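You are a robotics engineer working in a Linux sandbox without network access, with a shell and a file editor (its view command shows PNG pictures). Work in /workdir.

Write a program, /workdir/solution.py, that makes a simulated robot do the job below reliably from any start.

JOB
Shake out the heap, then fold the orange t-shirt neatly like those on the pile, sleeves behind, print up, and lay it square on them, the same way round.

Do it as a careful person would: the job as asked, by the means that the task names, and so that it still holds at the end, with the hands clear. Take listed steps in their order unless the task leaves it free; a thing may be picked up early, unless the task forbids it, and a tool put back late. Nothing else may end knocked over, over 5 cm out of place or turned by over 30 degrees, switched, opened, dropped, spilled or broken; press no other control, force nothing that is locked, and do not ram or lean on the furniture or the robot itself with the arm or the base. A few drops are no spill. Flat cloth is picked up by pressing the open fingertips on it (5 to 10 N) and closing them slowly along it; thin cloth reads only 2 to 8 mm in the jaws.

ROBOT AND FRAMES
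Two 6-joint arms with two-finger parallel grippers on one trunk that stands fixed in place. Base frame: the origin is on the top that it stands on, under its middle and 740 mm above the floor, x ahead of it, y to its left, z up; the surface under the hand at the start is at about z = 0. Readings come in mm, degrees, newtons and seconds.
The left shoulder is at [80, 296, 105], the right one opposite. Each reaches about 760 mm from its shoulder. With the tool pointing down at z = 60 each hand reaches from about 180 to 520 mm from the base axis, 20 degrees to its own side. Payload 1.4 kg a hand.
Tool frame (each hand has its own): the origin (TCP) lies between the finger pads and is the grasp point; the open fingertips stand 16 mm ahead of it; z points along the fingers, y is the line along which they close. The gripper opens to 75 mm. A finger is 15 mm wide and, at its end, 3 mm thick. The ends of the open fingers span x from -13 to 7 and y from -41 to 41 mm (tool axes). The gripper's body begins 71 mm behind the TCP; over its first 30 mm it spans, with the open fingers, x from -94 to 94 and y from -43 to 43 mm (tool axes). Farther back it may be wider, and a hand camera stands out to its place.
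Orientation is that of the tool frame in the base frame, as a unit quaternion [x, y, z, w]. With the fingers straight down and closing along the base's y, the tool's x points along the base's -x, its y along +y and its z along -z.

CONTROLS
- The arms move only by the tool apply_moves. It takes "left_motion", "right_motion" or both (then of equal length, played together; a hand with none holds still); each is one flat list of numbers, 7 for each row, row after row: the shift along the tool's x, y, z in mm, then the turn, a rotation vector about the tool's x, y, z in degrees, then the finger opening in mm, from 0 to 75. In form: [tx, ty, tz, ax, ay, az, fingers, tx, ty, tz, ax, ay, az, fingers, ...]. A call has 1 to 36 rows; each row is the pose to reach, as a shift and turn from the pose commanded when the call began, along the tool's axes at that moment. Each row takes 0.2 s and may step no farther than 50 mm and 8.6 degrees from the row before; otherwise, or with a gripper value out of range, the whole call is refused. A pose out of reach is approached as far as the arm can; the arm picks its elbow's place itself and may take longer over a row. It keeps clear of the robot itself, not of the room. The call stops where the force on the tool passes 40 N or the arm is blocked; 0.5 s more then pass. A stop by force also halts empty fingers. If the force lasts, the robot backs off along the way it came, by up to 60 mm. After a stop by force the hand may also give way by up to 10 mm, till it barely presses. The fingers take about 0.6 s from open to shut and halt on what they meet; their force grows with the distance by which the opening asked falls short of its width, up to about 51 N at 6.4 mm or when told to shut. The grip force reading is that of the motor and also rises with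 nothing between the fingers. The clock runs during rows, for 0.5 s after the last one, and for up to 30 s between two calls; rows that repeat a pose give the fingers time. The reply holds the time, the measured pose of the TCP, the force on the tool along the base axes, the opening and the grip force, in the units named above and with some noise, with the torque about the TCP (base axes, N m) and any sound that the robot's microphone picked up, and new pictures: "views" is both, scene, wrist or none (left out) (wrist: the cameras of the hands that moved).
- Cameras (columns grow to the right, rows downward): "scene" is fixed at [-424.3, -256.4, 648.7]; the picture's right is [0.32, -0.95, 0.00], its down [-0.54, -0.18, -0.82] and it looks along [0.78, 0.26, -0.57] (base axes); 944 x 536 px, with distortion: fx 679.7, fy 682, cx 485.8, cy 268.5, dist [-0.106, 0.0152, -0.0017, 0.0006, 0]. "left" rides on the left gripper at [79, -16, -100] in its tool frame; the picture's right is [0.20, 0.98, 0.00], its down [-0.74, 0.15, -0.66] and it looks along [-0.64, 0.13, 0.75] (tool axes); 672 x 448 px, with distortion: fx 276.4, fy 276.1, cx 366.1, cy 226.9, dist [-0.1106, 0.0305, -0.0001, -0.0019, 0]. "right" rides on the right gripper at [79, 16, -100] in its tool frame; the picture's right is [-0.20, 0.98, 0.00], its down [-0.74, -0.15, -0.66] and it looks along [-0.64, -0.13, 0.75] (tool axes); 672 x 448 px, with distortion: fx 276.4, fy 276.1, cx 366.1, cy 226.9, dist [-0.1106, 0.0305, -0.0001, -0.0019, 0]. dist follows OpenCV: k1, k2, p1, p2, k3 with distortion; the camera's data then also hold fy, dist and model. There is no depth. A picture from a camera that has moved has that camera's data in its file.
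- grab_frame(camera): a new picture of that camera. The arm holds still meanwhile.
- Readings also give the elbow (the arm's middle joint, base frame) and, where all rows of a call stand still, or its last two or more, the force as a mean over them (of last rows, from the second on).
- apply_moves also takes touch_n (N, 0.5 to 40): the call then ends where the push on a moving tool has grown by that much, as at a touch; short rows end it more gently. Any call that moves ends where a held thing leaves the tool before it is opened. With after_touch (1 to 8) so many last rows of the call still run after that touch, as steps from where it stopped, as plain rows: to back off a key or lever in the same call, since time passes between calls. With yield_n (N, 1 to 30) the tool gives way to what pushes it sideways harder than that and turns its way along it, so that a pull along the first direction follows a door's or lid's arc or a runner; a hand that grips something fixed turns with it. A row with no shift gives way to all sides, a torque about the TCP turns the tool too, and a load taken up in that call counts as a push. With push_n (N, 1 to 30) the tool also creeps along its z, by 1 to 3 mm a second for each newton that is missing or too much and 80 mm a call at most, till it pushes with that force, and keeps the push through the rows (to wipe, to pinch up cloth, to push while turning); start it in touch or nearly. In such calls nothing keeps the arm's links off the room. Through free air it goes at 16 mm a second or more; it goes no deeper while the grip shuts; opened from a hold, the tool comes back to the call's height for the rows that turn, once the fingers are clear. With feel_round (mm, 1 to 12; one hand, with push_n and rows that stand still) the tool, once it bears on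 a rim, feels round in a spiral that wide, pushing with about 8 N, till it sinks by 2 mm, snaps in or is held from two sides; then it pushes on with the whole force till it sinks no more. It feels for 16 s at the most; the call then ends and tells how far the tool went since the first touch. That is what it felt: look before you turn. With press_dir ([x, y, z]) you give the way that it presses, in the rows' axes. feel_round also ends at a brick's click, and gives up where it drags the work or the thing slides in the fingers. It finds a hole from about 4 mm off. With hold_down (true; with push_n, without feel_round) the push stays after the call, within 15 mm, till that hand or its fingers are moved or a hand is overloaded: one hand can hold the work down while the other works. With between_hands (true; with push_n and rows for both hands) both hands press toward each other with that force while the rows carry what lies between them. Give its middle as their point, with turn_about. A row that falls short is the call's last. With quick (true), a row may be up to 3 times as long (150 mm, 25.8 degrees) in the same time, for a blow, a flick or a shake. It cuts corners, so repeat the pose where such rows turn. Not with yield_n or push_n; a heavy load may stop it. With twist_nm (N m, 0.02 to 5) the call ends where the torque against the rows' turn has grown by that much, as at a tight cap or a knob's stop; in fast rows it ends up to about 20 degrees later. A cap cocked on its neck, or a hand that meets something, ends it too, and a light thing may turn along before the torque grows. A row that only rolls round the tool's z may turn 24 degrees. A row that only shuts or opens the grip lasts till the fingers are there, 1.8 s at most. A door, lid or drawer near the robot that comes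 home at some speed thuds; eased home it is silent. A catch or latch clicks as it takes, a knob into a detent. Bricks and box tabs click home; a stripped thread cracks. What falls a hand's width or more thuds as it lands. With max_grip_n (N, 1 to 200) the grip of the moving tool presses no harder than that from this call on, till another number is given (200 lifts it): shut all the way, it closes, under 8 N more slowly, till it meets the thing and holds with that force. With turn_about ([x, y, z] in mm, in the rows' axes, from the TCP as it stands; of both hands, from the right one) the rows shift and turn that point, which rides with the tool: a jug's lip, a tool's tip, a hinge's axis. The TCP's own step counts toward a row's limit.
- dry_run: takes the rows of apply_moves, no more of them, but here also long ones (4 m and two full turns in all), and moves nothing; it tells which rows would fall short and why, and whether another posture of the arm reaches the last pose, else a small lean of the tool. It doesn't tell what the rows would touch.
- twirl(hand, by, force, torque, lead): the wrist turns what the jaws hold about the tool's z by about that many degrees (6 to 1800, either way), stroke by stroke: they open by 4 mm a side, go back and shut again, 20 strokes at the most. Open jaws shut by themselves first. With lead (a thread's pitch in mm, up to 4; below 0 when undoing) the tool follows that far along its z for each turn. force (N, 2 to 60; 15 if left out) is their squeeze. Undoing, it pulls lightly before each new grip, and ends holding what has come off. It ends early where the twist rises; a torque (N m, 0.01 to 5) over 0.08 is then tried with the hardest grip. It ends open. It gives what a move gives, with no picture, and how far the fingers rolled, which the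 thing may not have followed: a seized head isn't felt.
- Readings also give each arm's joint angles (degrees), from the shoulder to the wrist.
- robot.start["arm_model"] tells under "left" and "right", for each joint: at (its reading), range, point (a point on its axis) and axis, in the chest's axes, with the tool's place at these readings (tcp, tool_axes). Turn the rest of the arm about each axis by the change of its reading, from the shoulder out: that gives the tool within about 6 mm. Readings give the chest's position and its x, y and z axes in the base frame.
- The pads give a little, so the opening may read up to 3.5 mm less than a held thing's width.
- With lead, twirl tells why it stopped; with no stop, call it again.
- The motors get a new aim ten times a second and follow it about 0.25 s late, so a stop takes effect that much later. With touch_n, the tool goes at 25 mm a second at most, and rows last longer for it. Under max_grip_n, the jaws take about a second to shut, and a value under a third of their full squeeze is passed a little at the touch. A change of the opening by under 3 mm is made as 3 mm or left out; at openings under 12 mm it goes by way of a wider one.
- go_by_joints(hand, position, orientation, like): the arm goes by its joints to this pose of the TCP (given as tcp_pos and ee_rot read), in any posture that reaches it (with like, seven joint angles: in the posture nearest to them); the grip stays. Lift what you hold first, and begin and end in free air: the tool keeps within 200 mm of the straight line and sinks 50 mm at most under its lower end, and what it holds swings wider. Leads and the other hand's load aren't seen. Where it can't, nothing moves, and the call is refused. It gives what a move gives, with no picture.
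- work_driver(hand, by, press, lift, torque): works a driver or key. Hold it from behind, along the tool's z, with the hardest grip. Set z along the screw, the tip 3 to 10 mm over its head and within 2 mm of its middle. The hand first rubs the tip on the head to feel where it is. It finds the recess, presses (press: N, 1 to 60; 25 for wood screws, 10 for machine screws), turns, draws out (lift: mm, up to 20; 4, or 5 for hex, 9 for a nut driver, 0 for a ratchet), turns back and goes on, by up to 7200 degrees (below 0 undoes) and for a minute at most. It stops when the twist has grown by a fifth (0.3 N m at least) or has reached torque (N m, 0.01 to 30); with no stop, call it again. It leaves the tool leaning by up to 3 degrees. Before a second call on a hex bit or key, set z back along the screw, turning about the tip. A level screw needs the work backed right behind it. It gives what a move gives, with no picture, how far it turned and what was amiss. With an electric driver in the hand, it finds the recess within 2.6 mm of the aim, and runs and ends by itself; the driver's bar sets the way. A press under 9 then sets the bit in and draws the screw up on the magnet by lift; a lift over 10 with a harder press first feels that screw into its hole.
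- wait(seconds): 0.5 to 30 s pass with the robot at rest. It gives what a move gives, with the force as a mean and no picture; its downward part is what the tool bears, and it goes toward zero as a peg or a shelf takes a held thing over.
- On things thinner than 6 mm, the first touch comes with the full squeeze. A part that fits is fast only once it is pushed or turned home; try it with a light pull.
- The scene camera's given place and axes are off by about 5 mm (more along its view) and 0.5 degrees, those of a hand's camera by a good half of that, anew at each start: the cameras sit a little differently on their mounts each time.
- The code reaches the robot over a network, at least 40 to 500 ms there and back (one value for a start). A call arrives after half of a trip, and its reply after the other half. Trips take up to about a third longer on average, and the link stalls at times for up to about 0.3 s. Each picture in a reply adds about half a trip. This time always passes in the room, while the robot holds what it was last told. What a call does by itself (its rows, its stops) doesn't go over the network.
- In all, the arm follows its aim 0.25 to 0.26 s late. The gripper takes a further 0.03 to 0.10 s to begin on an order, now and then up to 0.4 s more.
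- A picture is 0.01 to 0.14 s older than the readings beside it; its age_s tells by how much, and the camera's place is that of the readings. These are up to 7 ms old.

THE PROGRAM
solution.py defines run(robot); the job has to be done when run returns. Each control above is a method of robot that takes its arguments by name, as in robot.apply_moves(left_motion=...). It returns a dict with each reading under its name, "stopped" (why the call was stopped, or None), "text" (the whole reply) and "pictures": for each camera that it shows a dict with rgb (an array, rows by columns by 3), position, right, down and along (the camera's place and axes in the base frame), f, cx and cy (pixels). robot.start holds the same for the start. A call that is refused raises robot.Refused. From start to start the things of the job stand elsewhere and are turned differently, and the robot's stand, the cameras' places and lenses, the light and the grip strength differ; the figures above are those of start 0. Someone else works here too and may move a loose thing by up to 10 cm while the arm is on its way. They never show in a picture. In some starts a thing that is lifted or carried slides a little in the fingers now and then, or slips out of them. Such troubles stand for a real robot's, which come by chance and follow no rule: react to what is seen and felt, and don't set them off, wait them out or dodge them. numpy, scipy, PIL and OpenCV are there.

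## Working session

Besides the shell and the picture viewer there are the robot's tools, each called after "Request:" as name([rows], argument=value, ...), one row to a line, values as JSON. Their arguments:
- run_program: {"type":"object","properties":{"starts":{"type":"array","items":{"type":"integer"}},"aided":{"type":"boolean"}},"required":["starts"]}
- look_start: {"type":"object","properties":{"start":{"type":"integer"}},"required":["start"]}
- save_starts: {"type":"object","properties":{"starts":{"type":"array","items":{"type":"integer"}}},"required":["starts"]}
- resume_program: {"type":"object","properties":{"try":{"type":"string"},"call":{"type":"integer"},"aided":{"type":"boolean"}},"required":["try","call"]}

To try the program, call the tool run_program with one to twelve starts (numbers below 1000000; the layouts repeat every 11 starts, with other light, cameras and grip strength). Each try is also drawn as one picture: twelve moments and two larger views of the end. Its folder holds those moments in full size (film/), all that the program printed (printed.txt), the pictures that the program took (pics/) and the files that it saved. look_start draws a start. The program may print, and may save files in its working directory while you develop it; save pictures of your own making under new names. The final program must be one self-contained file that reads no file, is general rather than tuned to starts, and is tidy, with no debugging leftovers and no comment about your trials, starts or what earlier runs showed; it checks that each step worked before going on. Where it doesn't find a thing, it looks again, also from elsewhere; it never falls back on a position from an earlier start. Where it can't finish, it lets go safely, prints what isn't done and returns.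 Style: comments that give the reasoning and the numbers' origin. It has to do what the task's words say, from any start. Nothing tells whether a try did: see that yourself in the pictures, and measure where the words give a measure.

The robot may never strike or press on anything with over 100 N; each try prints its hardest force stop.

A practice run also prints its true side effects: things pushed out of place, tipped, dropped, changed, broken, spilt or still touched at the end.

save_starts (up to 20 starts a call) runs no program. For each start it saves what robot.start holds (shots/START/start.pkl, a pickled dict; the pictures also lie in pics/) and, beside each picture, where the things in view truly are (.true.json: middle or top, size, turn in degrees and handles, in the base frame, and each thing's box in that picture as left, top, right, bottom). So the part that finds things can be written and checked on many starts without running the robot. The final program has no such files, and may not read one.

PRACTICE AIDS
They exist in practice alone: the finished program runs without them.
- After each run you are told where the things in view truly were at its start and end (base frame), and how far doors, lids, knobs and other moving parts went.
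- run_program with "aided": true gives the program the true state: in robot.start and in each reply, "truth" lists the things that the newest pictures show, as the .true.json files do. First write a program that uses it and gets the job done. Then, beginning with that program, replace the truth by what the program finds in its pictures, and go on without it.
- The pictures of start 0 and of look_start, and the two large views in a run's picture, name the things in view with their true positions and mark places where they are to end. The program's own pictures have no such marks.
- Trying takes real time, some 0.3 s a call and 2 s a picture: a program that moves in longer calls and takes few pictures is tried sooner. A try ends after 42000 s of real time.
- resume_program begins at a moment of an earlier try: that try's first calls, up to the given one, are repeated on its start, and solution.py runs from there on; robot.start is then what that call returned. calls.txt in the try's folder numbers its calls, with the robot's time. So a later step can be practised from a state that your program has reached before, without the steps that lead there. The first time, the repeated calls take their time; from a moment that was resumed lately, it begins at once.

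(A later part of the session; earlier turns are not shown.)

```bash
cd /workdir; cat src/a_*.py
```

```text
import itertools

import cv2
import numpy as np
from scipy import ndimage
from scipy.spatial.transform import Rotation

HANDS = ("left", "right")
OTHER = {"left": "right", "right": "left"}
SIDE = {"left": 1.0, "right": -1.0}          # sign of the arm's y
JOINTS = [0, 1, 3, 4, 5, 6]                  # the third of the seven readings is a dummy
TIP = np.array([-3.0, 0.0, 16.0])            # middle of the fingertips' ends, tool frame
OPEN = 75.0
ROW_MM, ROW_DEG = 48.0, 8.3                  # just inside a row's limits of 50 mm and 8.6 degrees


class Trouble(Exception):
    """A step did not work; the message says what was seen or felt."""


class Missed(Trouble):
    """A pinch took no cloth, and everything lies as it did."""


# ---------------------------------------------------------------- geometry

def unit(v):
    v = np.asarray(v, float)
    return v / (np.linalg.norm(v, axis=-1, keepdims=True) + 1e-12)


def heading(v):
    return float(np.degrees(np.arctan2(v[1], v[0])))


def direction(degrees):
    return np.array([np.cos(np.radians(degrees)), np.sin(np.radians(degrees))])


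def wrap(degrees):
    return (degrees + 180.0) % 360.0 - 180.0


def turn(rotvec_degrees):
    return Rotation.from_rotvec(np.radians(rotvec_degrees)).as_matrix()


def turn_between(a, b):
    """Rotation vector (degrees, in a's axes) that takes orientation a to b."""
    return np.degrees(Rotation.from_matrix(a.T @ b).as_rotvec())


def tool(yaw, lean=0.0):
    """Fingers down, closing square to the heading `yaw` and leaning to point that way."""
    return turn([0, 0, yaw]) @ turn([0, 180.0 - lean, 0])


def tilted(out, tilt):
    """Fingers down and closing along `out`, with the gripper's body leaning that way."""
    return turn(tilt * np.cross([0, 0, 1], xyz(out, 0))) @ tool(heading(out) - 90)


def xyz(xy, z):
    return np.array([xy[0], xy[1], z], float)


# ---------------------------------------------------------------- one arm

class Room:
    """The bounds of the free space over the table, and the robot's fixed parts as balls."""

    def __init__(self):
        self.far, self.left, self.right = 435.0, 440.0, -420.0      # cautious, until measured
        mast = [[0, 0, 30, 55], [0, 0, 90, 40], [-25, 0, 170, 30], [-50, 0, 250, 30]]
        # Shoulders and foot plates, with the 30 mm that the robot itself keeps from them.
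        bases = [[60, side * y, z, r] for side in (1, -1) for y, z, r in ((300, 97, 78), (228, 0, 72), (372, 0, 72))]
        self.fixed = np.array(mast + bases, float)
        self.caution = 0.0              # more clearance, for a move that is tried again


class Arm:
    """Kinematics of one arm, both as the motors read it and as it truly stands."""

    # Balls that cover the hand, tool frame: x, y, z, radius (from the gripper's stated spans).
    HAND = np.array([[-45, 0, -160, 38], [-45, 0, -115, 40], [-70, 32, -72, 24], [-70, -32, -72, 24],
                     [-15, 25, -62, 26], [-15, -25, -62, 26], [30, 0, -110, 16], [85, 0, -105, 16],
                     [-3, 22, -14, 20], [-3, -22, -14, 20]], float)

    def __init__(self, name, start, room):
        model, chest = start["arm_model"][name], np.array(start["chest position"])
        self.name, self.room = name, room
        self.zero = np.array(model["at"])[JOINTS]
        self.limits = np.array(model["range"])[JOINTS] + [2.0, -2.0]
        self.limits[2, 0] = 25.0            # the arm is straight at 12 degrees, and rows can't be followed near there
        axes = unit(np.array(model["axis"])[JOINTS])
        self.cross = np.cross(np.eye(3), axes[:, None])
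        self.axes, self.points = axes, np.array(model["point"])[JOINTS] + chest
        self.base = self.points[0, :2]
        self.tcp = np.array(model["tcp"]) + chest
        self.axes0 = Rotation.from_matrix(np.array(model["tool_axes"]).T).as_matrix()
        _, shoulder, elbow, wrist, motor, _ = self.points
        ahead = axes[4] * np.sign((motor - wrist) @ axes[4])
        hump = 55 * unit(np.cross(wrist - elbow, axes[2]))     # the forearm starts off the elbow's axis
        balls = [(1, shoulder + f * (elbow - shoulder), 40) for f in (0.25, 0.5, 0.75, 1.0)]
        balls += [(2, elbow + f * (wrist - elbow) + (1 - f) * hump, 40) for f in (0, 0.25, 0.5, 0.75, 1)]
        balls += [(3, motor + 25 * ahead, 42)]
        balls += [(5, self.tcp + self.axes0 @ b[:3], b[3]) for b in self.HAND]
        self.link, self.centres, self.radii = (np.array(v) for v in zip(*balls))
        # What the calibration finds: joint offsets, a shift, and how the camera sits on its mount.
        self.offset, self.shift = np.zeros(6), np.zeros(3)
        self.mount_turn, self.mount_shift = np.zeros(3), np.zeros(3)
        lens = start["pictures"][name]
        place, axes_now = np.array(start[name + "_tcp_pos"]), Rotation.from_quat(start[name + "_ee_rot"]).as_matrix()
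        self.lens_at = axes_now.T @ (lens["position"] - place)
        self.lens_axes = axes_now.T @ np.stack([lens["right"], lens["down"], lens["along"]], 1)
        self.q, self.grip = self.zero.copy(), OPEN         # as commanded
        self.commanded = (place, axes_now)

    def links(self, q):
        """Each link's turn and shift away from the start posture, for rows of joint readings."""
        angle = np.radians(np.atleast_2d(q) - self.zero)[..., None, None]
        own = np.eye(3) + np.sin(angle) * self.cross + (1 - np.cos(angle)) * (self.cross @ self.cross)
        slip = self.points - (own @ self.points[..., None])[..., 0]
        turns, shifts = [own[:, 0]], [slip[:, 0]]
        for i in range(1, 6):
            shifts.append(shifts[-1] + (turns[-1] @ slip[:, i, :, None])[..., 0])
            turns.append(turns[-1] @ own[:, i])
        return np.stack(turns, 1), np.stack(shifts, 1)

    def read_pose(self, q, shift=0.0):
        """TCP, tool axes and the balls' centres, where the robot believes them to be."""
        turns, shifts = self.links(q)
        shifts = shifts + shift
        balls = (turns[:, self.link] @ self.centres[..., None])[..., 0] + shifts[:, self.link]
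        return turns[:, 5] @ self.tcp + shifts[:, 5], turns[:, 5] @ self.axes0, balls

    def true_pose(self, q):
        return self.read_pose(q + self.offset, self.shift)

    def tip(self, q=None):
        tcp, axes, _ = self.true_pose(self.q if q is None else q)
        return tcp[0] + axes[0] @ TIP

    def orientation(self, q=None):
        return self.true_pose(self.q if q is None else q)[1][0]

    def lens(self, tcp, axes):
        return tcp + axes @ (self.lens_at + self.mount_shift), axes @ turn(self.mount_turn) @ self.lens_axes

    def balls(self, q=None):
        return np.c_[self.true_pose(self.q if q is None else q)[2][0], self.radii]

    def crowding(self, q, balls, read, others):
        """By how many mm (or degrees) each clearance is missed.

        The room meets the true `balls`; the robot guards itself by those it has `read`, and `others`."""
        room, r, n = self.room, self.radii, len(balls)
        hand, hand_r = read[:, -len(self.HAND):], self.HAND[:, 3]
        # The elbow swings out behind the table, where the walls have door frames and ledges: more room there.
        aside = r + np.where(self.link < 3, 45, 15) + 0.6 * np.maximum(-80 - balls[..., 0], 0)
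        gaps = [room.far - 12 - r - balls[..., 0], room.left - aside - balls[..., 1],
                balls[..., 1] - aside - room.right, (balls[..., 2] - r - 4)[:, :-2],
                2 * (q - self.limits[:, 0]), 2 * (self.limits[:, 1] - q)]
        # The margins are those at which dry_run stops objecting, plus a few millimetres.
        for mine, mine_r, theirs, their_r, margin in (
                (read[:, 4:], r[4:], others, r, 31),
                (hand, hand_r, room.fixed[None, :, :3], room.fixed[:, 3], 14),
                (hand, hand_r, read[:, :4], r[:4], 22)):
            apart = np.linalg.norm(mine[:, :, None] - theirs[:, None], axis=-1)
            gaps.append((apart - mine_r[:, None] - their_r - margin - room.caution).min(2).reshape(n, -1))
        return np.maximum(-np.hstack(gaps), 0)


def reach(tip, axes, firm=(0.6, 0.2, 0.4), exact=3.0):
    """Task: the fingertips at `tip`. The orientation gives way, most easily about the closing line."""
    def task(tcp, now):
        return np.hstack([exact * (tcp + now @ TIP - tip), turn_between(axes, now) * firm])
    return task


# ---------------------------------------------------------------- both arms

class Mover:
    """Plans paths in joint space and plays them as rows."""

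    def __init__(self, robot):
        self.robot, self.reply, self.room = robot, robot.start, Room()
        self.arms = {h: Arm(h, robot.start, self.room) for h in HANDS}
        self.adrift = set(HANDS)
        self.anchor()

    def joints(self, h):
        return np.array(self.reply[h + "_joint angles"])[JOINTS]

    def take_reading(self, h):
        self.arms[h].q = self.joints(h)
        self.arms[h].commanded = (np.array(self.reply[h + "_tcp_pos"]), Rotation.from_quat(self.reply[h + "_ee_rot"]).as_matrix())

    def anchor(self):
        """Rows count from the commanded pose, which can't be read: where it is in doubt, command the present one."""
        for h in sorted(self.adrift):
            self.take_reading(h)
            try:
                self.reply = self.robot.go_by_joints(hand=h, position=list(self.reply[h + "_tcp_pos"]),
                                                     orientation=list(self.reply[h + "_ee_rot"]),
                                                     like=list(self.reply[h + "_joint angles"]))
                self.adrift.remove(h)
            except self.robot.Refused:
                pass            # the measured pose is then the best guess, good to some millimetres

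    def solve(self, tasks, near, steps=40):
        """Postures near `near` that best meet each hand's task(tcp, axes) = 0 and keep their clearances.

        A hand without a task stays as it is. Returns the postures and the cost that remains."""
        hands, n = list(tasks), 6 * len(tasks)
        probe = np.vstack([np.zeros(n), 0.02 * np.eye(n)])
        still = {h: self.arms[h].read_pose(near[h])[2] for h in HANDS if h not in tasks}
        q, best, damping = np.concatenate([near[h] for h in hands]), None, 0.02
        for _ in range(steps):
            tried = dict(zip(hands, np.split(q + probe, len(hands), 1)))
            poses = {h: self.arms[h].true_pose(tried[h]) for h in hands}
            read = {**still, **{h: self.arms[h].read_pose(tried[h])[2] for h in hands}}
            miss = np.hstack([tasks[h](*poses[h][:2]) for h in hands]
                             + [3 * self.arms[h].crowding(tried[h], poses[h][2], read[h], read[OTHER[h]]) for h in hands])
            cost = miss[0] @ miss[0]
            if best is None or cost < best[1]:
                settled = best is not None and best[1] - cost < 1e-3 * cost + 0.01
                best, damping = (q, cost, miss), damping / 3
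                if settled:
                    break
            else:
                damping = 6 * damping + 0.05
            slope = (best[2][1:] - best[2][0]) / 0.02
            step = np.linalg.solve(slope @ slope.T + damping * np.eye(n), -slope @ best[2][0])
            q = best[0] + step * min(1.0, 25.0 / (np.abs(step).max() + 1e-9))
        return {**near, **dict(zip(hands, np.split(best[0], len(hands))))}, best[1]

    def postures(self, aims, near):
        """Postures for {hand: (tip, axes)}."""
        return self.solve({h: reach(*aim) for h, aim in aims.items()}, near)[0]

    def stretch_of(self, h, a, b):
        """The share of one row's limit that the step between two postures takes."""
        tcp, axes, _ = self.arms[h].read_pose(np.array([a, b]))
        return max(np.linalg.norm(tcp[1] - tcp[0]) / ROW_MM, np.linalg.norm(turn_between(*axes)) / ROW_DEG)

    def leg(self, a, b, hands, straight, pace, rows):
        """Postures, one a row, from a to b; the fingertips go straight, or as the joints take them."""
        def blend(f):
            return {h: a[h] + f * (b[h] - a[h]) for h in HANDS}

        quarters = [blend(f) for f in np.linspace(0, 1, 5)]
        length = max(sum(self.stretch_of(h, u[h], v[h]) for u, v in zip(quarters, quarters[1:])) for h in hands)
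        n = max(rows, int(np.ceil(1.05 * length / pace)))
        path = [a]
        for k in range(1, n):
            f, guide, tasks = k / n, blend(k / n), {}
            for h in hands:
                arm = self.arms[h]
                tip = (1 - f) * arm.tip(a[h]) + f * arm.tip(b[h]) if straight else arm.tip(guide[h])
                tasks[h] = reach(tip, arm.orientation(guide[h]), (0.5, 0.5, 0.5), 3.0 if straight else 0.3)
            path.append(self.solve(tasks, {h: path[-1][h] + (b[h] - a[h]) / n for h in HANDS}, 8)[0])
        return path[1:] + [b]

    def move(self, *steps, pace=1.0, **options):
        """Plays steps in one go. A step holds for each moving hand (tip, axes) or a joint posture.

        It may also hold "grip" (one opening, or one a hand), "rows" (at least so many) and "pace"
        (share of the greatest speed). Returns None, or why the robot stopped short."""
        hands = [h for h in HANDS if any(h in s or h in np.atleast_1d(s.get("hold", ())) for s in steps)]
        q = {h: self.arms[h].q for h in HANDS}
        grip = {h: self.arms[h].grip for h in HANDS}
        limit = 3.0 if options.get("quick") else 1.0
        rows = []
        for step in steps:
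            aims = {h: step[h] for h in hands if isinstance(step.get(h), tuple)}
            given = {h: np.asarray(step[h], float) for h in hands if h in step and h not in aims}
            goal = self.postures(aims, {**q, **given}) if aims else {**q, **given}
            path = self.leg(q, goal, hands, step.get("straight", not given), limit * step.get("pace", pace),
                            step.get("rows", 1))
            want = step.get("grip", {})
            want = {**grip, **(want if isinstance(want, dict) else dict.fromkeys(hands, want))}
            for k, there in enumerate(path, 1):
                parts = next(n for n in itertools.count(1) if all(
                    self.stretch_of(h, *pair) < limit for h in hands
                    for pair in itertools.pairwise(np.linspace(q[h], there[h], n + 1))))
                for part in range(1, parts + 1):
                    f = (k - 1 + part / parts) / len(path)
                    rows.append({h: (q[h] + part / parts * (there[h] - q[h]), grip[h] + f * (want[h] - grip[h]))
                                 for h in hands})
                q = there
            grip = want
        for first in range(0, len(rows), 36):
            why = self.play(rows[first:first + 36], options)
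            if why:
                return why
        return None

    def play(self, rows, options):
        motions, poses = {}, {}
        for h in rows[0]:
            place, axes = self.arms[h].commanded
            poses[h] = self.arms[h].read_pose(np.array([row[h][0] for row in rows]))
            table = np.c_[(poses[h][0] - place) @ axes, turn_between(axes, poses[h][1]), [row[h][1] for row in rows]]
            motions[h + "_motion"] = table.ravel().tolist()
        self.reply = self.robot.apply_moves(**motions, **options)
        why = self.reply["stopped"] or ("out of reach" if "out of reach" in self.reply["text"] else None)
        for h in rows[0]:
            arm = self.arms[h]
            arm.q, arm.grip = rows[-1][h]
            arm.commanded = (poses[h][0][-1], poses[h][1][-1])
            if why:
                # The command was cut off near where the hand stands; the next anchor makes that exact.
                self.take_reading(h)
                self.adrift.add(h)
                if arm.grip > 0 or self.reply[h + "_opening"] > 15:
                    arm.grip = float(np.clip(self.reply[h + "_opening"], 0, OPEN))
        return why
```

```bash
cd /workdir; cat src/b_*.py src/c_*.py
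```

```text
# ---------------------------------------------------------------- pictures

class Picture:
    """A picture with its lens and the camera's best known place."""

    def __init__(self, data, hand=None, q=None):
        self.rgb, self.hand, self.q = data["rgb"], hand, q
        self.matrix = np.array([[data["f"], 0, data["cx"]], [0, data.get("fy", data["f"]), data["cy"]], [0, 0, 1.0]])
        self.dist = np.array(data.get("dist", np.zeros(5)), float)
        self.place = np.array(data["position"], float)
        self.axes = np.stack([data["right"], data["down"], data["along"]], 1).astype(float)
        self.free, self.wood = None, None

    def project(self, points):
        d = (np.asarray(points, float) - self.place) @ self.axes
        x, y = (d[..., i] / np.maximum(d[..., 2], 1.0) for i in (0, 1))
        k1, k2, p1, p2, k3 = self.dist
        r2 = x * x + y * y
        k = 1 + r2 * (k1 + r2 * (k2 + r2 * k3))
        uv = np.stack([x * k + 2 * p1 * x * y + p2 * (r2 + 2 * x * x), y * k + p1 * (r2 + 2 * y * y) + 2 * p2 * x * y], -1)
        uv = uv * self.matrix.diagonal()[:2] + self.matrix[:2, 2]
        return np.where(((d[..., 2] > 1) & (r2 < 3.5))[..., None], uv, -1000.0).astype(np.float32)

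    def sample(self, image, points, outside=0):
        uv = self.project(points)
        return cv2.remap(image, uv[..., 0], uv[..., 1], cv2.INTER_LINEAR, borderValue=(outside,) * 4)

    def logs(self):
        return np.log(cv2.GaussianBlur(self.rgb.astype(np.float32), (0, 0), 0.7) + 4)


class Grid:
    """A map of part of the table: rows run against x and columns against y."""

    def __init__(self, x, y, cell):
        self.cell, self.corner = cell, np.array([x[1], y[1]], float)
        self.xy = np.stack(np.meshgrid(np.arange(x[1], x[0], -cell), np.arange(y[1], y[0], -cell), indexing="ij"), -1)

    def at(self, z):
        return np.dstack([self.xy, np.full(self.xy.shape[:2], float(z))])

    def to_xy(self, row_col):
        return self.corner - self.cell * np.asarray(row_col, float)

    def to_cell(self, xy):
        return (self.corner - np.asarray(xy, float)) / self.cell

    def read(self, image, xy):
        cells = self.to_cell(xy)
        return ndimage.map_coordinates(np.asarray(image, np.float32), [cells[..., 0], cells[..., 1]], order=1, mode="nearest")


def blur(image, sigma, weight=None):
    if weight is None:
        return cv2.GaussianBlur(np.asarray(image, np.float32), (0, 0), sigma)
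    return blur(image * weight, sigma) / (blur(weight, sigma) + 1e-4)


def disc(radius):
    return cv2.getStructuringElement(cv2.MORPH_ELLIPSE, (2 * int(radius) + 1,) * 2)


def morph(mask, operation, radius):
    return cv2.morphologyEx(mask.astype(np.uint8), operation, disc(radius)) > 0


def chroma(logs):
    """log(R/G) and log(G/B): shade drops out, and a colour cast only shifts them."""
    return logs[..., :2] - logs[..., 1:]


# The open gripper as the left hand's camera sees it, in focal lengths from the picture's centre.
# The right camera sees its mirror image.
OWN_GRIPPER = np.array([[-0.28, -0.21], [-0.88, 0.27], [-0.70, 0.58], [-0.52, 0.85], [0.52, 0.85], [0.77, 0.54],
                        [0.50, 0.11], [0.28, -0.11], [0.22, 0.41], [0.05, 0.41], [0.0, 0.48], [-0.42, 0.47]])


def unhidden(picture, balls):
    """Which pixels are not covered by the camera's own gripper or by the given balls."""
    free = np.ones(picture.rgb.shape[:2], np.uint8)
    if picture.hand:
        outline = OWN_GRIPPER * [SIDE[picture.hand], 1] * picture.matrix[0, 0] + picture.matrix[:2, 2]
        cv2.fillPoly(free, [outline.astype(np.int32)], 0)
        free = cv2.erode(free, disc(8))
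    for ball in balls:
        sight = unit(ball[:3] - picture.place)
        across = unit(np.cross(sight, [0.3, 0.2, 1.0]))
        ring = np.array([direction(a) for a in range(0, 360, 30)]) @ [across, np.cross(sight, across)]
        uv = picture.project(ball[:3] + 1.1 * ball[3] * ring)
        if (uv[:, 0] > -999).sum() > 2:
            cv2.fillConvexPoly(free, cv2.convexHull(uv[uv[:, 0] > -999].astype(np.int32)), 0)
    free[:2], free[-2:], free[:, :2], free[:, -2:] = 0, 0, 0, 0
    return cv2.erode(free, disc(4))


def wood_colour(pictures):
    """The chroma of the bare table in one camera's pictures: the commonest one where the table should be."""
    points = Grid((100, 420), (-420, 420), 5.0).at(0)
    colours = np.vstack([p.sample(chroma(p.logs()), points)[(p.sample(p.free, points) > 0) & (p.sample(p.rgb[..., 0], points) < 250)]
                         for p in pictures])
    counts, a, b = np.histogram2d(*colours.T, bins=75, range=[[-0.4, 1.1]] * 2)
    i, j = np.unravel_index(blur(counts, 1.2).argmax(), counts.shape)
    return np.array([a[i], b[j]], np.float32) + 0.01


def bare_wood(picture, grid):
    """Log brightness of the table from above, and where bare wood is seen."""
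    points = grid.at(0)
    logs = picture.sample(picture.logs(), points)
    off = np.abs(blur(chroma(logs), 1.5) - picture.wood)
    bare = (picture.sample(picture.free, points) > 0) & (off[..., 0] < 0.08) & (off[..., 1] < 0.11)
    return logs.mean(-1), bare & (logs[..., 0] < np.log(252))


# ---------------------------------------------------------------- calibration

def grain(picture, grid):
    """The wood's grain and marks from above, evened out in contrast so that shadows drop out."""
    shade, bare = bare_wood(picture, grid)
    steep = picture.place[2] / np.linalg.norm(grid.at(0) - picture.place, axis=-1) > 0.42
    bare = morph(morph(bare & steep, cv2.MORPH_CLOSE, 1), cv2.MORPH_ERODE, 2).astype(np.float32)
    detail = blur(shade, 1.0, bare) - blur(shade, 3.5, bare)
    return bare * detail / np.sqrt(blur(detail ** 2, 8, bare) + 1e-5), cv2.blur(bare, (49, 49))


def match_grain(first, second, grid, search, tolerance):
    """Pairs of table points that show the same patch of grain in two pictures."""
    (a, a_share), (b, b_share), half = first, second, 24
    b = cv2.copyMakeBorder(b, *[search] * 4, cv2.BORDER_CONSTANT)
    pairs = []
    for i in range(half, a.shape[0] - half, half):
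        for j in range(half, a.shape[1] - half, half):
            if a_share[i, j] < 0.7 or b_share[i, j] < 0.6:
                continue
            fit = cv2.matchTemplate(b[i - half:i + half + 1 + 2 * search, j - half:j + half + 1 + 2 * search],
                                    a[i - half:i + half + 1, j - half:j + half + 1], cv2.TM_CCORR_NORMED)
            _, top, _, (x, y) = cv2.minMaxLoc(fit)
            if top > 0.4 and 0 < x < 2 * search and 0 < y < 2 * search:
                dy, dx = ((q - p) / (2 * (2 * top - p - q) + 1e-9)
                          for p, q in ((fit[y - 1, x], fit[y + 1, x]), (fit[y, x - 1], fit[y, x + 1])))
                pairs.append(grid.to_xy([[i, j], [i + y + dy - search, j + x + dx - search]]))
    if len(pairs) < 6:
        return np.zeros((0, 2, 2))
    pairs = np.array(pairs)
    _, agree = cv2.estimateAffine2D(pairs[:, 0].copy(), pairs[:, 1].copy(), ransacReprojThreshold=tolerance)
    return pairs[agree.ravel() > 0] if agree is not None and agree.sum() >= 6 else pairs[:0]


def camera_slopes(arm, q):
    """How a hand camera's turn (degrees) and place (mm) follow the arm's 15 unknown errors."""
    turns, shifts = arm.links(np.array([q, arm.zero]))
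    axes = (turns @ arm.axes[..., None])[..., 0]
    points = (turns @ arm.points[..., None])[..., 0] + shifts
    tcp, tool_axes, _ = arm.read_pose(np.array([q, arm.zero]))
    # The errors are taken about the start posture, where the TCP is right to a few millimetres.
    home = np.radians(np.cross(axes[1], tcp[1] - points[1])).T
    swing = np.radians(np.cross(axes[0], arm.lens(tcp[0], tool_axes[0])[0] - points[0])).T
    none = np.zeros((3, 3))
    return np.block([[axes[0].T, none, tool_axes[0], none], [swing - home, np.eye(3), none, tool_axes[0]]]), home


def calibrate(pictures, arms):
    """Finds the arms' and cameras' errors that make all pictures agree about the table's grain.

    The hands stand 2 to 6 degrees from their readings, which is centimetres on the table. Nearly
    all of it acts as fixed offsets of the wrist's joints. Returns the number of matched patches."""
    n, grid = len(pictures), Grid((-50, 450), (-640, 640), 1.5)
    spread = np.r_[0.4, 0.4, 0.5, 2.0, 2.0, 2.5, [2.5] * 3, [0.3] * 3, [2.2] * 3]
    slopes, own = np.zeros((n, 6, 2, 15)), np.tile([0.5] * 3 + [6.0] * 3, (n, 1))      # scene camera, as stated
    for i, p in enumerate(pictures):
        if p.hand:
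            slopes[i, :, HANDS.index(p.hand)] = camera_slopes(arms[p.hand], p.q)[0]
            own[i] = [0.25] * 3 + [1.0] * 3            # play in the joints, different in each picture
    slopes, prior = slopes.reshape(6 * n, 30), np.tile(spread, 2) ** 2
    stiffness = np.linalg.inv(slopes * prior @ slopes.T + np.diag(own.ravel() ** 2))
    places, axes = np.array([p.place for p in pictures]), np.array([p.axes for p in pictures])
    errors, count = np.zeros((n, 6)), 0

    def on_table(errors, which, rays):
        origin, ray = (places + errors[:, 3:])[which], ((turn(errors[:, :3]) @ axes)[which] @ rays[..., None])[..., 0]
        return origin[:, :2] - ray[:, :2] * (origin[:, 2] / ray[:, 2])[:, None]

    for search, scale in ((30, 6.0), (8, 1.5)):          # coarse, then fine: cells to search, mm to tolerate
        grains = [grain(p, grid) for p in pictures]
        found = [(i, j, match_grain(grains[i], grains[j], grid, search, 2 * scale)) for i in range(n) for j in range(i)]
        which = np.concatenate([np.tile([i, j], (len(m), 1)) for i, j, m in found])
        spots, count = np.concatenate([m for _, _, m in found]), len(which)
        if count == 0:
            break
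        sight = np.dstack([spots, np.zeros((count, 2))]) - np.array([p.place for p in pictures])[which]
        rays = (sight[:, :, None] @ np.array([p.axes for p in pictures])[which])[:, :, 0]
        for _ in range(8):
            hits = [on_table(errors, which[:, s], rays[:, s]) for s in (0, 1)]
            miss, slope = hits[0] - hits[1], np.zeros((count, 2, n, 6))
            for k, nudge in enumerate(0.01 * np.eye(6)):
                for s, sign in ((0, 100), (1, -100)):
                    slope[np.arange(count), :, which[:, s], k] = sign * (on_table(errors + nudge, which[:, s], rays[:, s]) - hits[s])
            # Neighbouring patches overlap and err together, so each counts as if good to 3 mm only.
            weight = np.repeat(1 / (1 + (miss ** 2).sum(1) / scale ** 2) / 9, 2)
            slope = slope.reshape(2 * count, 6 * n)
            errors -= np.linalg.solve(slope.T * weight @ slope + stiffness,
                                      slope.T @ (weight * miss.ravel()) + stiffness @ errors.ravel()).reshape(n, 6)
        for p, place, frame, error in zip(pictures, places, axes, errors):
            p.place, p.axes = place + error[3:], turn(error[:3]) @ frame
    for h, found in zip(HANDS, (prior * (slopes.T @ stiffness @ errors.ravel())).reshape(2, 15)):
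        arm = arms[h]
        arm.shift = found[6:9] - camera_slopes(arm, arm.zero)[1] @ found[:6]
        arm.offset, arm.mount_turn, arm.mount_shift = found[:6], found[9:12], found[12:]
    return count


# ---------------------------------------------------------------- the shirt from above

TABLE = Grid((-40, 470), (-480, 480), 2.0)

# The shirt's top edge from shoulder to shoulder, measured on it lying flat: mm along and across.
YOKE = np.array([[np.interp(abs(b), [0, 30, 50, 58, 115], [-15, -11, 0, -8, -38]), b] for b in range(-105, 106, 7)])


def biggest(mask):
    labels, count = ndimage.label(mask)
    return labels == 1 + np.bincount(labels.ravel())[1:].argmax() if count else mask


def left_of(u):
    """The direction a quarter turn to the left."""
    return np.asarray(u)[..., ::-1] * [-1.0, 1.0]


def redness(picture, points):
    """About 0 on wood and 1 on the orange cloth; NaN where the picture can't tell."""
    logs = picture.sample(picture.logs(), points)
    tint = blur(chroma(logs), 0.7) - picture.wood
    # The cloth exceeds the wood by 0.35 in log(R/G) and 0.22 in log(G/B); clipped red leaves the second.
    score = np.where(logs[..., 0] < np.log(246), tint[..., 0] / 0.35, np.maximum(tint[..., 0] / 0.35, tint[..., 1] / 0.22))
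    grey = (tint.sum(-1) < -0.22) & ~morph(tint.sum(-1) < -0.6, cv2.MORPH_DILATE, 3)        # the robot, or a wall
    grey = morph(morph(grey, cv2.MORPH_OPEN, 2), cv2.MORPH_DILATE, 1)
    return np.where((picture.sample(picture.free, points) > 0) & ~grey, score, np.nan)


def blueness(picture, points):
    """Over 0.5 on the pile's top, which exceeds the wood by 0.75 in log(B/R); the robot and the walls reach 0.5."""
    logs = picture.sample(picture.logs(), points)
    excess = (picture.wood - blur(chroma(logs), 0.7)).sum(-1) + 0.15 * (logs[..., 2] > np.log(250))
    return np.where(picture.sample(picture.free, points) > 0, excess - 0.08, np.nan)


class Sight:
    """A shirt's outline, put together from several pictures, as if it all lay at the height z."""

    def __init__(self, pictures, room, z=3.0, grid=TABLE, colour=redness):
        self.grid, self.pictures, self.z = grid, pictures, z
        x, y = grid.xy[..., 0], grid.xy[..., 1]
        # Raised cloth hides table behind it, so a spot is cloth only if no camera sees wood there.
        score = np.fmin.reduce([colour(p, grid.at(z)) for p in pictures])
        self.known = np.isfinite(score)
        nearest = ndimage.distance_transform_edt(~self.known, return_distances=False, return_indices=True)
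        on_table = (x < room.far + 5) & (y < room.left + 15) & (y > room.right - 15)
        cloth = morph((score[tuple(nearest)] > 0.5) & on_table, cv2.MORPH_OPEN, 1)
        self.mask = ndimage.binary_fill_holes(biggest(morph(cloth, cv2.MORPH_CLOSE, 2)))
        self.area = self.mask.sum() * grid.cell ** 2
        if self.area < 4000:
            raise Trouble("the %s is not to be seen on the table" % ("orange shirt" if colour is redness else "pile"))
        self.centre = grid.xy[self.mask].mean(0)
        contour = max(cv2.findContours(self.mask.astype(np.uint8), cv2.RETR_EXTERNAL, cv2.CHAIN_APPROX_NONE)[0], key=len)
        self.outline = grid.to_xy(contour[:, 0, ::-1])
        self.unseen = self.outline[~self.known[contour[:, 0, 1], contour[:, 0, 0]]]
        self.depth = grid.cell * (ndimage.distance_transform_edt(self.mask) - ndimage.distance_transform_edt(~self.mask))

    def inward(self, point, radius=35.0):
        """The way into the cloth from a point on its outline."""
        near = self.mask & (np.linalg.norm(self.grid.xy - point, axis=-1) < radius)
        return unit(self.grid.xy[near].mean(0) - point) if near.any() else unit(self.centre - point)

    def farthest(self, way):
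        return self.outline[(self.outline @ way).argmax()]

    def fill(self, points):
        """The share of cloth within 30 mm: a half on a straight edge, a quarter at a square corner."""
        patch = disc(30 / self.grid.cell).astype(np.float32)
        return self.grid.read(cv2.filter2D(self.mask.astype(np.float32), -1, patch / patch.sum()), np.asarray(points))

    def corner(self, merit):
        """The point of the outline with the best merit (mm); a square corner gets 25 mm more than an edge."""
        return self.outline[(merit - 100 * self.fill(self.outline)).argmax()]

    def ends(self):
        """The two points of the outline that lie farthest apart, the one to the left first."""
        some = self.outline[::2]
        i, j = np.unravel_index(np.linalg.norm(some[:, None] - some, axis=-1).argmax(), (len(some),) * 2)
        return (some[i], some[j]) if some[i][1] > some[j][1] else (some[j], some[i])

    def border(self, start, way):
        """Where the cloth ends for good, going from this point in this direction."""
        ray = start + np.arange(0, 400.0)[:, None] * way
        on = np.flatnonzero(self.grid.read(self.depth, ray) > 0)
        if not len(on):
            raise Trouble("the cloth is not where it should be")
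        return ray[on[-1]]

    def misfit(self, points):
        """The mean distance of rows of points from the outline; no point counts for more than 12 mm."""
        return np.minimum(np.abs(self.grid.read(self.depth, points)), 12).mean(-1)

    def yoke(self, toward, shape=YOKE):
        """The middle between the collar's tips, the way that the collar points, and the misfit."""
        best = np.array([*self.farthest(toward), heading(toward)])
        for reach_mm, reach_deg in ((84, 20), (8, 4)):
            poses = best + np.array(list(itertools.product(*[np.linspace(-r, r, n) for r, n in (
                (reach_mm, 29), (reach_mm, 29), (reach_deg, 9))])))
            along = direction(poses[:, 2]).T[:, None]
            misfit = self.misfit(poses[:, None, :2] + shape[:, :1] * along + shape[:, 1:] * left_of(along))
            best = poses[misfit.argmin()]
        return best[:2], direction(best[2]), misfit.min()

    def hem(self, headings=range(0, 360, 2), widths=(235, 305)):
        """The best straight end with two square corners: its middle, outward way, width and misfit."""
        best = (None, None, 0.0, 12.0)
        for u in direction(np.array(headings)).T:
            a, b = self.outline @ u, self.outline @ left_of(u)
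            edge = np.median(a[a > a.max() - 16])
            flanks = b[(a < edge - 25) & (a > edge - 70)]
            if len(flanks) and widths[0] < np.ptp(flanks) < widths[1]:
                low, high = np.median(flanks[flanks < flanks.min() + 16]), np.median(flanks[flanks > flanks.max() - 16])
                shape = [(edge, t) for t in np.linspace(low + 20, high - 20, 14)]
                shape += [(edge - t, side) for t in (22, 36, 50, 64) for side in (low, high)]
                misfit = self.misfit(np.array(shape) @ [u, left_of(u)])
                if misfit < best[3]:
                    best = (edge * u + (low + high) / 2 * left_of(u), u, high - low, misfit)
        return best

    def emblem(self):
        """The middle and the area of the print, which is about three times as bright in blue as the cloth."""
        points, pale = self.grid.at(self.z), []
        for p in self.pictures:
            blue, seen = p.sample(p.logs()[..., 2], points), self.mask & (p.sample(p.free, points) > 0)
            if seen.sum() > 500:
                pale.append(np.where(seen, blue - np.median(blue[seen]) > 0.62, np.nan))
        seen = np.isfinite(pale)
        share = np.nansum(pale, 0) / np.maximum(seen.sum(0), 1)
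        blob = ndimage.binary_fill_holes(biggest(morph((share > 0.4) & (self.depth > 6), cv2.MORPH_OPEN, 2)))
        return (self.grid.xy[blob].mean(0) if blob.any() else None), blob.sum() * self.grid.cell ** 2


class Box:
    """The smallest rectangle round a folded shirt; `up` is that side's way which is nearest to the given one."""

    def __init__(self, sight, up=None):
        xy = sight.grid.xy[sight.mask]

        def bounds(u):
            return np.percentile(xy @ np.array([u, left_of(u)]).T, [1, 99], axis=0)

        ways = direction((0 if up is None else heading(up)) + np.arange(-45, 45, 1.0)).T
        self.up = min(ways, key=lambda u: np.prod(np.ptp(bounds(u), axis=0)))
        if up is None:
            # The shoulders slope, so the outline stays farthest from the corners at the collar's end.
            ways = direction(heading(self.up) + np.arange(0, 360, 90)).T
            self.up = min(ways, key=lambda u: sum(sight.grid.read(sight.depth, np.array(
                [[bounds(u)[1, 0], b] for b in bounds(u)[:, 1]]) @ [u, left_of(u)])))
        low, high = bounds(self.up)
        self.centre, self.size = (low + high) / 2 @ [self.up, left_of(self.up)], (high - low) / 0.98 + 3
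        self.fill = sight.area / np.prod(self.size)

    def corners(self):
        return self.centre + np.array([[-1, -1], [-1, 1], [1, 1], [1, -1]]) * self.size / 2 @ [self.up, left_of(self.up)]


def measure_room(pictures, room):
    """Sets the room's bounds where the bare wood ends."""
    grid = Grid((100, 560), (-820, 820), 4.0)
    wood = np.any([morph(bare_wood(p, grid)[1], cv2.MORPH_OPEN, 2) for p in pictures], 0)
    wood = biggest(morph(wood, cv2.MORPH_CLOSE, 2))
    x, y = (np.where(wood, grid.xy[..., i], np.nan) for i in (0, 1))
    columns, rows = wood.sum(0) > 20, wood.sum(1) > 60
    room.far = float(np.percentile(np.nanmax(x[:, columns], 0), 60))
    room.left = float(np.percentile(np.nanmax(y[rows], 1), 70))
    room.right = float(np.percentile(np.nanmin(y[rows], 1), 30))
```

```bash
cd /workdir; cat src/d_*.py
```

```text
# ---------------------------------------------------------------- handling cloth

# Joint postures; the arms mirror each other, so one list does for both.
SURVEY = np.array([7.0, -20, 97, 83, 46, 102])      # camera 440 mm over the table's middle, looking down
PARKED = np.array([-2.0, -30, 100, 82, 90, 0])      # out of the other arm's way


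class Hands(Mover):
    """Looks at cloth, pinches it, and carries it."""

    def __init__(self, robot):
        super().__init__(robot)
        self.middle = 0.0           # y of the middle of the work place
        self.wood = {}              # the table's colour, by camera

    def picture(self, camera, data=None):
        data = data or self.grab(camera)
        hand = camera if camera in HANDS else None
        p = Picture(data, hand, self.joints(hand) if hand else None)
        if hand:
            tcp, axes, _ = self.arms[hand].true_pose(p.q)
            p.place, p.axes = self.arms[hand].lens(tcp[0], axes[0])
        balls = [self.arms[h].balls(self.joints(h))[:9 if h == hand else None] for h in HANDS]
        p.free, p.wood = unhidden(p, np.vstack(balls + [self.room.fixed[:4]])), self.wood.get(camera)
        return p

    def grab(self, camera):
        reply = self.robot.grab_frame(camera=camera)
        self.reply = {**self.reply, **reply}
        return reply["pictures"][camera]

    def go(self, *steps, **options):
        """A move that is to run to its end. Where the robot won't follow, the rest is planned more cautiously."""
        why = self.move(*steps, **options)
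        for self.room.caution in (8.0, 20.0):
            if why == "out of reach":
                self.anchor()
                why = self.move({key: value for step in steps for key, value in step.items()})
        self.room.caution = 0.0
        if why:
            raise Trouble("a move was cut short: " + why)

    def natural(self, h, xy, z, yaw=None):
        """An easy pose at this place: leaning away from the arm's base the more the higher it is.

        With `yaw` the hand rolls, as far as it can, to close square to that heading."""
        outward = heading(np.asarray(xy) - self.arms[h].base)
        roll = 0.0 if yaw is None else np.clip(outward - yaw, -108, 108)
        return xyz(xy, z), tool(outward, np.interp(z, [80, 380, 540], [0, 50, 85])) @ turn([0, 0, roll])

    def yaw(self, h):
        """The hand's heading, square to its closing line, counted on from the arm's own without a wrap."""
        arm = self.arms[h]
        outward = heading(arm.tip()[:2] - arm.base)
        return outward + wrap(heading(arm.orientation()[:, 1]) - 90 - outward)

    def travel(self, goal, grip):
        """Takes empty hands to these postures: together, or one after the other where that keeps them apart."""
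        def crowding(steps):
            q, worst = {h: self.arms[h].q for h in HANDS}, 0.0
            for step in steps:
                path = {h: np.linspace(q[h], step.get(h, q[h]), 12) for h in HANDS}
                read = {h: self.arms[h].read_pose(path[h])[2] for h in HANDS}
                worst += sum(self.arms[h].crowding(path[h], self.arms[h].true_pose(path[h])[2], read[h], read[OTHER[h]]).max(1).sum()
                             for h in HANDS)
                q = {**q, **step}
            return worst + 20 * len(steps)

        orders = [[goal]] + [[{h: goal[h]}, goal] for h in goal] + [[{OTHER[h]: PARKED}, {h: goal[h]}, goal] for h in goal]
        self.go(*[{**step, "grip": grip} for step in min(orders, key=crowding)])

    def look_at(self, h, target, height=340.0, offset=(0, 0)):
        """A picture of the target from about so high over it, and so far to the side."""
        arm = self.arms[h]
        lens_at = arm.lens_at + arm.mount_shift
        ray = turn(arm.mount_turn) @ arm.lens_axes @ unit([0, -0.42, 1.0])      # clear of the hand's own fingers

        def task(tcp, axes):
            place = tcp + axes @ lens_at
            return np.hstack([300 * (axes @ ray - unit(target - place)), (place - target - xyz(offset, height)) * [0.3, 0.3, 0.5]])

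        outward = heading(target[:2] - arm.base)
        found = [self.solve({h: task}, {h: np.array([-SIDE[h] * outward, -20, 100, 80, 90, roll]), OTHER[h]: PARKED})
                 for roll in (-90, 0, 90)]
        self.travel(min(found, key=lambda f: f[1])[0], OPEN)
        self.robot.wait(seconds=0.5)
        return self.picture(h)

    def survey(self, z=3.0):
        """The shirt as both hands see it from above, with further looks at what is hidden from there."""
        self.travel(dict.fromkeys(HANDS, SURVEY), OPEN)
        self.robot.wait(seconds=0.5)
        pictures = [self.picture(h) for h in HANDS]
        for _ in range(2):
            sight = Sight(pictures, self.room, z)
            hidden = sight.unseen[sight.unseen[:, 0] > 90]          # nearer than that, no hand can pinch anyway
            if len(hidden) < 8:
                break
            spot = hidden[np.linalg.norm(hidden - sight.centre, axis=1).argmin()]
            pictures.append(self.look_at("left" if spot[1] > 0 else "right", xyz(spot, 0)))
        self.anchor()
        return Sight(pictures, self.room, z)

    def pinch_postures(self, grasps, turning=0.0):
        """The best postures for {hand: (spot, heading along which it closes)}, and their cost.

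        Of a hand's two ways round, that one is preferred which leaves room for `turning` afterwards."""
        choices, parked = [], dict.fromkeys(HANDS, PARKED)
        for h, (spot, closing) in grasps.items():
            yaw = heading(spot - self.arms[h].base)
            # Each hand is first placed alone, leaning away from the other, so that they meet from their own sides.
            away = unit(spot - np.mean([s for s, _ in grasps.values()], 0))
            lean = turn(15 * np.cross([0, 0, 1], xyz(away, 0)))
            choices.append([(h, reach(xyz(spot, 0), tool(yaw + roll), (1.5, 0.2, 0.4)),
                             self.solve({h: reach(xyz(spot, 0), lean @ tool(yaw + roll))},
                                        {**parked, h: np.array([-SIDE[h] * yaw, 5, 115, 50, 90, np.clip(SIDE[h] * roll, -110, 110)])})[0][h],
                             0.01 * (yaw + roll + turning + 35 * SIDE[h]) ** 2)
                            for roll in wrap(closing + np.array([90, 270]) - yaw) if abs(roll) < 130])
        found = []
        for choice in itertools.product(*choices):
            q, cost = self.solve({h: task for h, task, _, _ in choice}, {**parked, **{h: seed for h, _, seed, _ in choice}})
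            found.append((cost + sum(twist for _, _, _, twist in choice), q, cost))
        return min(found, key=lambda f: f[0])[1:]

    def plan(self, path):
        """The worst cost and the postures along a path of {hand: (tip, axes, firmness)}, with each hand either way round."""
        options, parked = [], dict.fromkeys(HANDS, PARKED)
        for h, (tip, axes, _) in path[0].items():
            outward, own = heading(tip[:2] - self.arms[h].base), []
            # Each hand is first placed alone, leaning away from the other, so that they meet from their own sides.
            away = unit(xyz(tip - path[0].get(OTHER[h], path[0][h])[0], 0))
            lean = turn(30 * np.cross([0, 0, 1], away))
            for flip in (turn([0, 0, 0]), turn([0, 0, 180])):
                roll = wrap(heading((axes @ flip)[:, 1]) - 90 - outward)
                if abs(roll) < 140:
                    seed = np.array([-SIDE[h] * outward, 5, 115, 50, 90, np.clip(SIDE[h] * roll, -110, 110)])
                    own.append((h, flip, self.solve({h: reach(tip, lean @ axes @ flip)}, {**parked, h: seed})[0][h]))
            options.append(own)
        found = []
        for choice in itertools.product(*options):
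            tasks = [{h: reach(step[h][0], step[h][1] @ flip, step[h][2]) for h, flip, _ in choice} for step in path]
            solved = [self.solve(tasks[0], {**parked, **{h: seed for h, _, seed in choice}})]
            for task in tasks[1:]:
                solved.append(self.solve(task, solved[-1][0]))
            # Hands this close together have many poor ways of wedging, so each posture is also tried from the next.
            for k in reversed(range(len(path) - 1)):
                solved[k] = min(solved[k], self.solve(tasks[k], solved[k + 1][0]), key=lambda f: f[1])
            found.append((max(cost for _, cost in solved), [q for q, _ in solved], [round(cost) for _, cost in solved]))
        log('  plan', min(found, key=lambda f: f[0])[2])
        return min(found, key=lambda f: f[0])[:2]

    def approach(self, hands, q, z, grip):
        """Brings the empty hands to the height z over these postures; two hands come in from farther apart."""
        above = self.postures({h: self.raised(h, z, q[h]) for h in hands}, q)
        tips = {h: self.arms[h].tip(above[h]) for h in hands}
        apart = {h: 45 * unit(tips[h] - tips.get(OTHER[h], tips[h])) + [0, 0, 25] for h in hands}
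        self.travel(self.postures({h: (tips[h] + apart[h], self.arms[h].orientation(above[h])) for h in hands}, above), grip)
        self.go({**{h: above[h] for h in hands}, "straight": True})

    def follow(self, hands, postures, pace):
        self.go(*[{**{h: q[h] for h in hands}, "straight": True} for q in postures], pace=pace)

    def raised(self, h, z, q=None):
        """The hand's pose with its fingertips at another height."""
        arm = self.arms[h]
        return xyz(arm.tip(q), z), arm.orientation(q)

    def shut(self, hands, poses, opening):
        """Closes the jaws in a second, while the hands follow poses(share closed, extra depth)."""
        # Rows that only shut the grip wait for the fingers, so the push is varied a little from row to row.
        # Cloth that slips along a closing finger is reported as lost, which ends the call: then go on closing.
        for _ in range(4):
            done = 1 - max(self.arms[h].grip for h in hands) / opening
            shares = [share for share in (0.17, 0.34, 0.51, 0.68, 1.0) if share > done + 0.05 or share == 1]
            rows = [{**poses(share, 2.5 * (k % 2)), "grip": opening * (1 - share)} for k, share in enumerate(shares, 1)]
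            if not self.move(poses(done, 0), *rows, {**poses(1, 0), "rows": 2}):
                return
        raise Trouble("the fingers could not close on the cloth")

    def pinch(self, grasps, opening=40.0, hover=60.0, turning=0.0, toward=None):
        """Presses the open fingertips on the cloth with 7 N (the arm gives 1 mm a newton) and closes them.

        With `toward`, the finger on that side stays in its place, so that the cloth there isn't drawn."""
        q, cost = self.pinch_postures(grasps, turning)
        if cost > 900:
            raise Trouble("the hands can't get at the cloth there")
        self.travel(self.postures({h: self.raised(h, hover, q[h]) for h in grasps}, q), opening)
        self.go({**{h: self.raised(h, 14, q[h]) for h in grasps}, "pace": 0.6},
                {**{h: self.raised(h, -4, q[h]) for h in grasps}, "rows": 2})
        level = {h: self.arms[h].tip(self.joints(h))[2] for h in grasps}
        slide = {h: np.zeros(2) if toward is None else direction(closing) * np.sign(direction(closing) @ toward) * opening / 2
                 for h, (_, closing) in grasps.items()}
        self.shut(grasps, lambda share, more: {
            h: (xyz(self.arms[h].tip(q[h])[:2] + share * slide[h], level[h] - 7 - more), self.arms[h].orientation(q[h]))
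            for h in grasps}, opening)
        if not all(self.holds(h) for h in grasps):
            self.release(list(grasps))
            raise Missed("a pinch took no cloth")

    def scoop(self, edges, onward, tilt=40.0, bite=18.0, opening=62.0, floor=0.0):
        """Takes folded edges {hand: (spot, way in)}: the lower finger slides under and the upper one comes down.

        Returns the postures for `onward`, the path that is to follow."""
        def pose(h, axes, depth, z, gap):
            across = axes[:, 1] * np.sign(axes[2, 1])             # from the lower finger to the upper one
            return xyz(edges[h][0] + depth * edges[h][1], z) + (gap / 2 + 2) * across, axes

        cost, postures = self.plan([{h: (*pose(h, tilted(-inward, tilt), depth, floor, gap), (1.0, 0.5, 0.6)) for h, (_, inward) in edges.items()}
                                    for depth, gap in ((-14, opening), (bite, 0))] + onward)
        if cost > 900:
            raise Trouble("the hands can't get at the folded shirt")
        hands, axes = list(edges), {h: self.arms[h].orientation(postures[0][h]) for h in edges}

        def poses(depth, z, gap):
            return {h: pose(h, axes[h], depth, z[h] if isinstance(z, dict) else z, gap) for h in hands}

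        self.approach(hands, postures[0], floor + 85, opening)
        self.go({**poses(-14, floor + 12, opening), "pace": 0.6}, {**poses(-14, floor - 3, opening), "rows": 2})
        level = {h: self.arms[h].tip(self.joints(h))[2] - pose(h, axes[h], 0, 0, opening)[0][2] for h in hands}
        log('level', level)
        self.go({**poses(bite - 6, {h: level[h] - 4 for h in hands}, opening), "rows": 4})
        self.shut(hands, lambda share, more: poses(bite - 6 * (1 - share), {h: level[h] - 3 - more for h in hands}, opening * (1 - share)), opening)
        return postures[2:]

    def withdraw(self, hands, opening=26.0):
        """Lets go of a scooped edge: the fingers come out along themselves, and only then rise."""
        poses = {h: (self.arms[h].tip(), self.arms[h].orientation()) for h in hands}
        self.go(*[{**{h: (tip - back * xyz(unit(axes[:2, 2]), 0) + [0, 0, rise], axes) for h, (tip, axes) in poses.items()},
                   "grip": opening, "rows": 3} for back, rise in ((0, 7), (38, 16), (48, 90))])

    def holds(self, h):
        """Empty jaws read 0, and one doubled layer reads 2 mm."""
        return self.reply[h + "_opening"] > 0.7

    def check_hold(self, hands):
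        for h in hands:
            if not self.holds(h):
                raise Trouble("the %s hand holds no cloth" % h)

    def release(self, hands, opening=30.0, away=(0, 0), height=70.0):
        tips = {h: self.arms[h].tip() for h in hands}
        self.go({**{h: self.raised(h, tips[h][2] + 7) for h in hands}, "grip": opening, "rows": 3},
                {**{h: (xyz(tips[h][:2] + away, tips[h][2] + height), self.arms[h].orientation()) for h in hands}, "pace": 0.7})

    def shake(self, hands, times=2, drop=100.0):
        top = {h: self.arms[h].q for h in hands}
        low = self.postures({h: self.raised(h, self.arms[h].tip()[2] - drop) for h in hands},
                            {h: self.arms[h].q for h in HANDS})
        self.go(*[{h: low[h] for h in hands}, top] * times, {**top, "rows": 2}, quick=True)

    def trail(self, h, x=255.0):
        """Lets the shirt hang from one hand, shakes it, and trails it out along the table."""
        side, (*here, z), y = SIDE[h], self.arms[h].tip(), self.middle
        self.go({h: self.natural(h, here, max(z, 130))}, {h: self.natural(h, np.add(here, [x, y]) / 2, max(z, 350))},
                {h: self.natural(h, (x, y), 510)})
        self.check_hold([h])
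        self.shake([h])
        self.check_hold([h])
        self.go({h: self.natural(h, (x, y - side * 170), 410)}, {h: self.natural(h, (x, y + side * 30), 170)},
                {h: self.natural(h, (x, y + side * 215), 20)})
        self.check_hold([h])
        self.release([h])


class Line:
    """The stretch of cloth between the two hands; they turn with it, so that it isn't twisted."""

    def __init__(self, hands):
        self.hands = hands
        left, right = (hands.arms[h].tip()[:2] for h in HANDS)
        self.centre, self.span = (left + right) / 2, np.linalg.norm(left - right)
        self.heading = 90 + wrap(heading(left - right) - 90)
        self.skew = {h: hands.yaw(h) - self.heading for h in HANDS}

    def at(self, centre, z, along=90.0, span=None):
        half = (span or self.span) / 2 * direction(along)
        return {h: self.hands.natural(h, np.asarray(centre) + SIDE[h] * half, z, along + self.skew[h]) for h in HANDS}

    def hang(self, x, z, longest):
        """Lifts the line, turns it parallel to the wall, and draws it taut."""
        hands, goal = self.hands, np.array([x, self.hands.middle])
        self.span = min(self.span, longest) - 20
        hands.go({h: hands.raised(h, 45) for h in HANDS},
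                 self.at(0.7 * self.centre + 0.3 * goal, 0.55 * z, 0.7 * self.heading + 27), self.at(goal, z))
        hands.check_hold(HANDS)
        hands.move(self.at(goal, z, span=longest), touch_n=4.0)
        self.span = np.linalg.norm(np.subtract(*[hands.arms[h].tip(hands.joints(h)) for h in HANDS])) - 4
        hands.go(self.at(goal, z))
        hands.check_hold(HANDS)

    def lay(self, path, y=0.0):
        """Takes the line through these points (x, z), with a pause for the swing at the first, and lets go."""
        steps = [{**self.at((x, self.hands.middle + y), z), "pace": 0.7} for x, z in path]
        self.hands.go(steps[0], {**steps[0], "rows": 2}, *steps[1:])
        self.hands.check_hold(HANDS)
        self.hands.release(HANDS)
```

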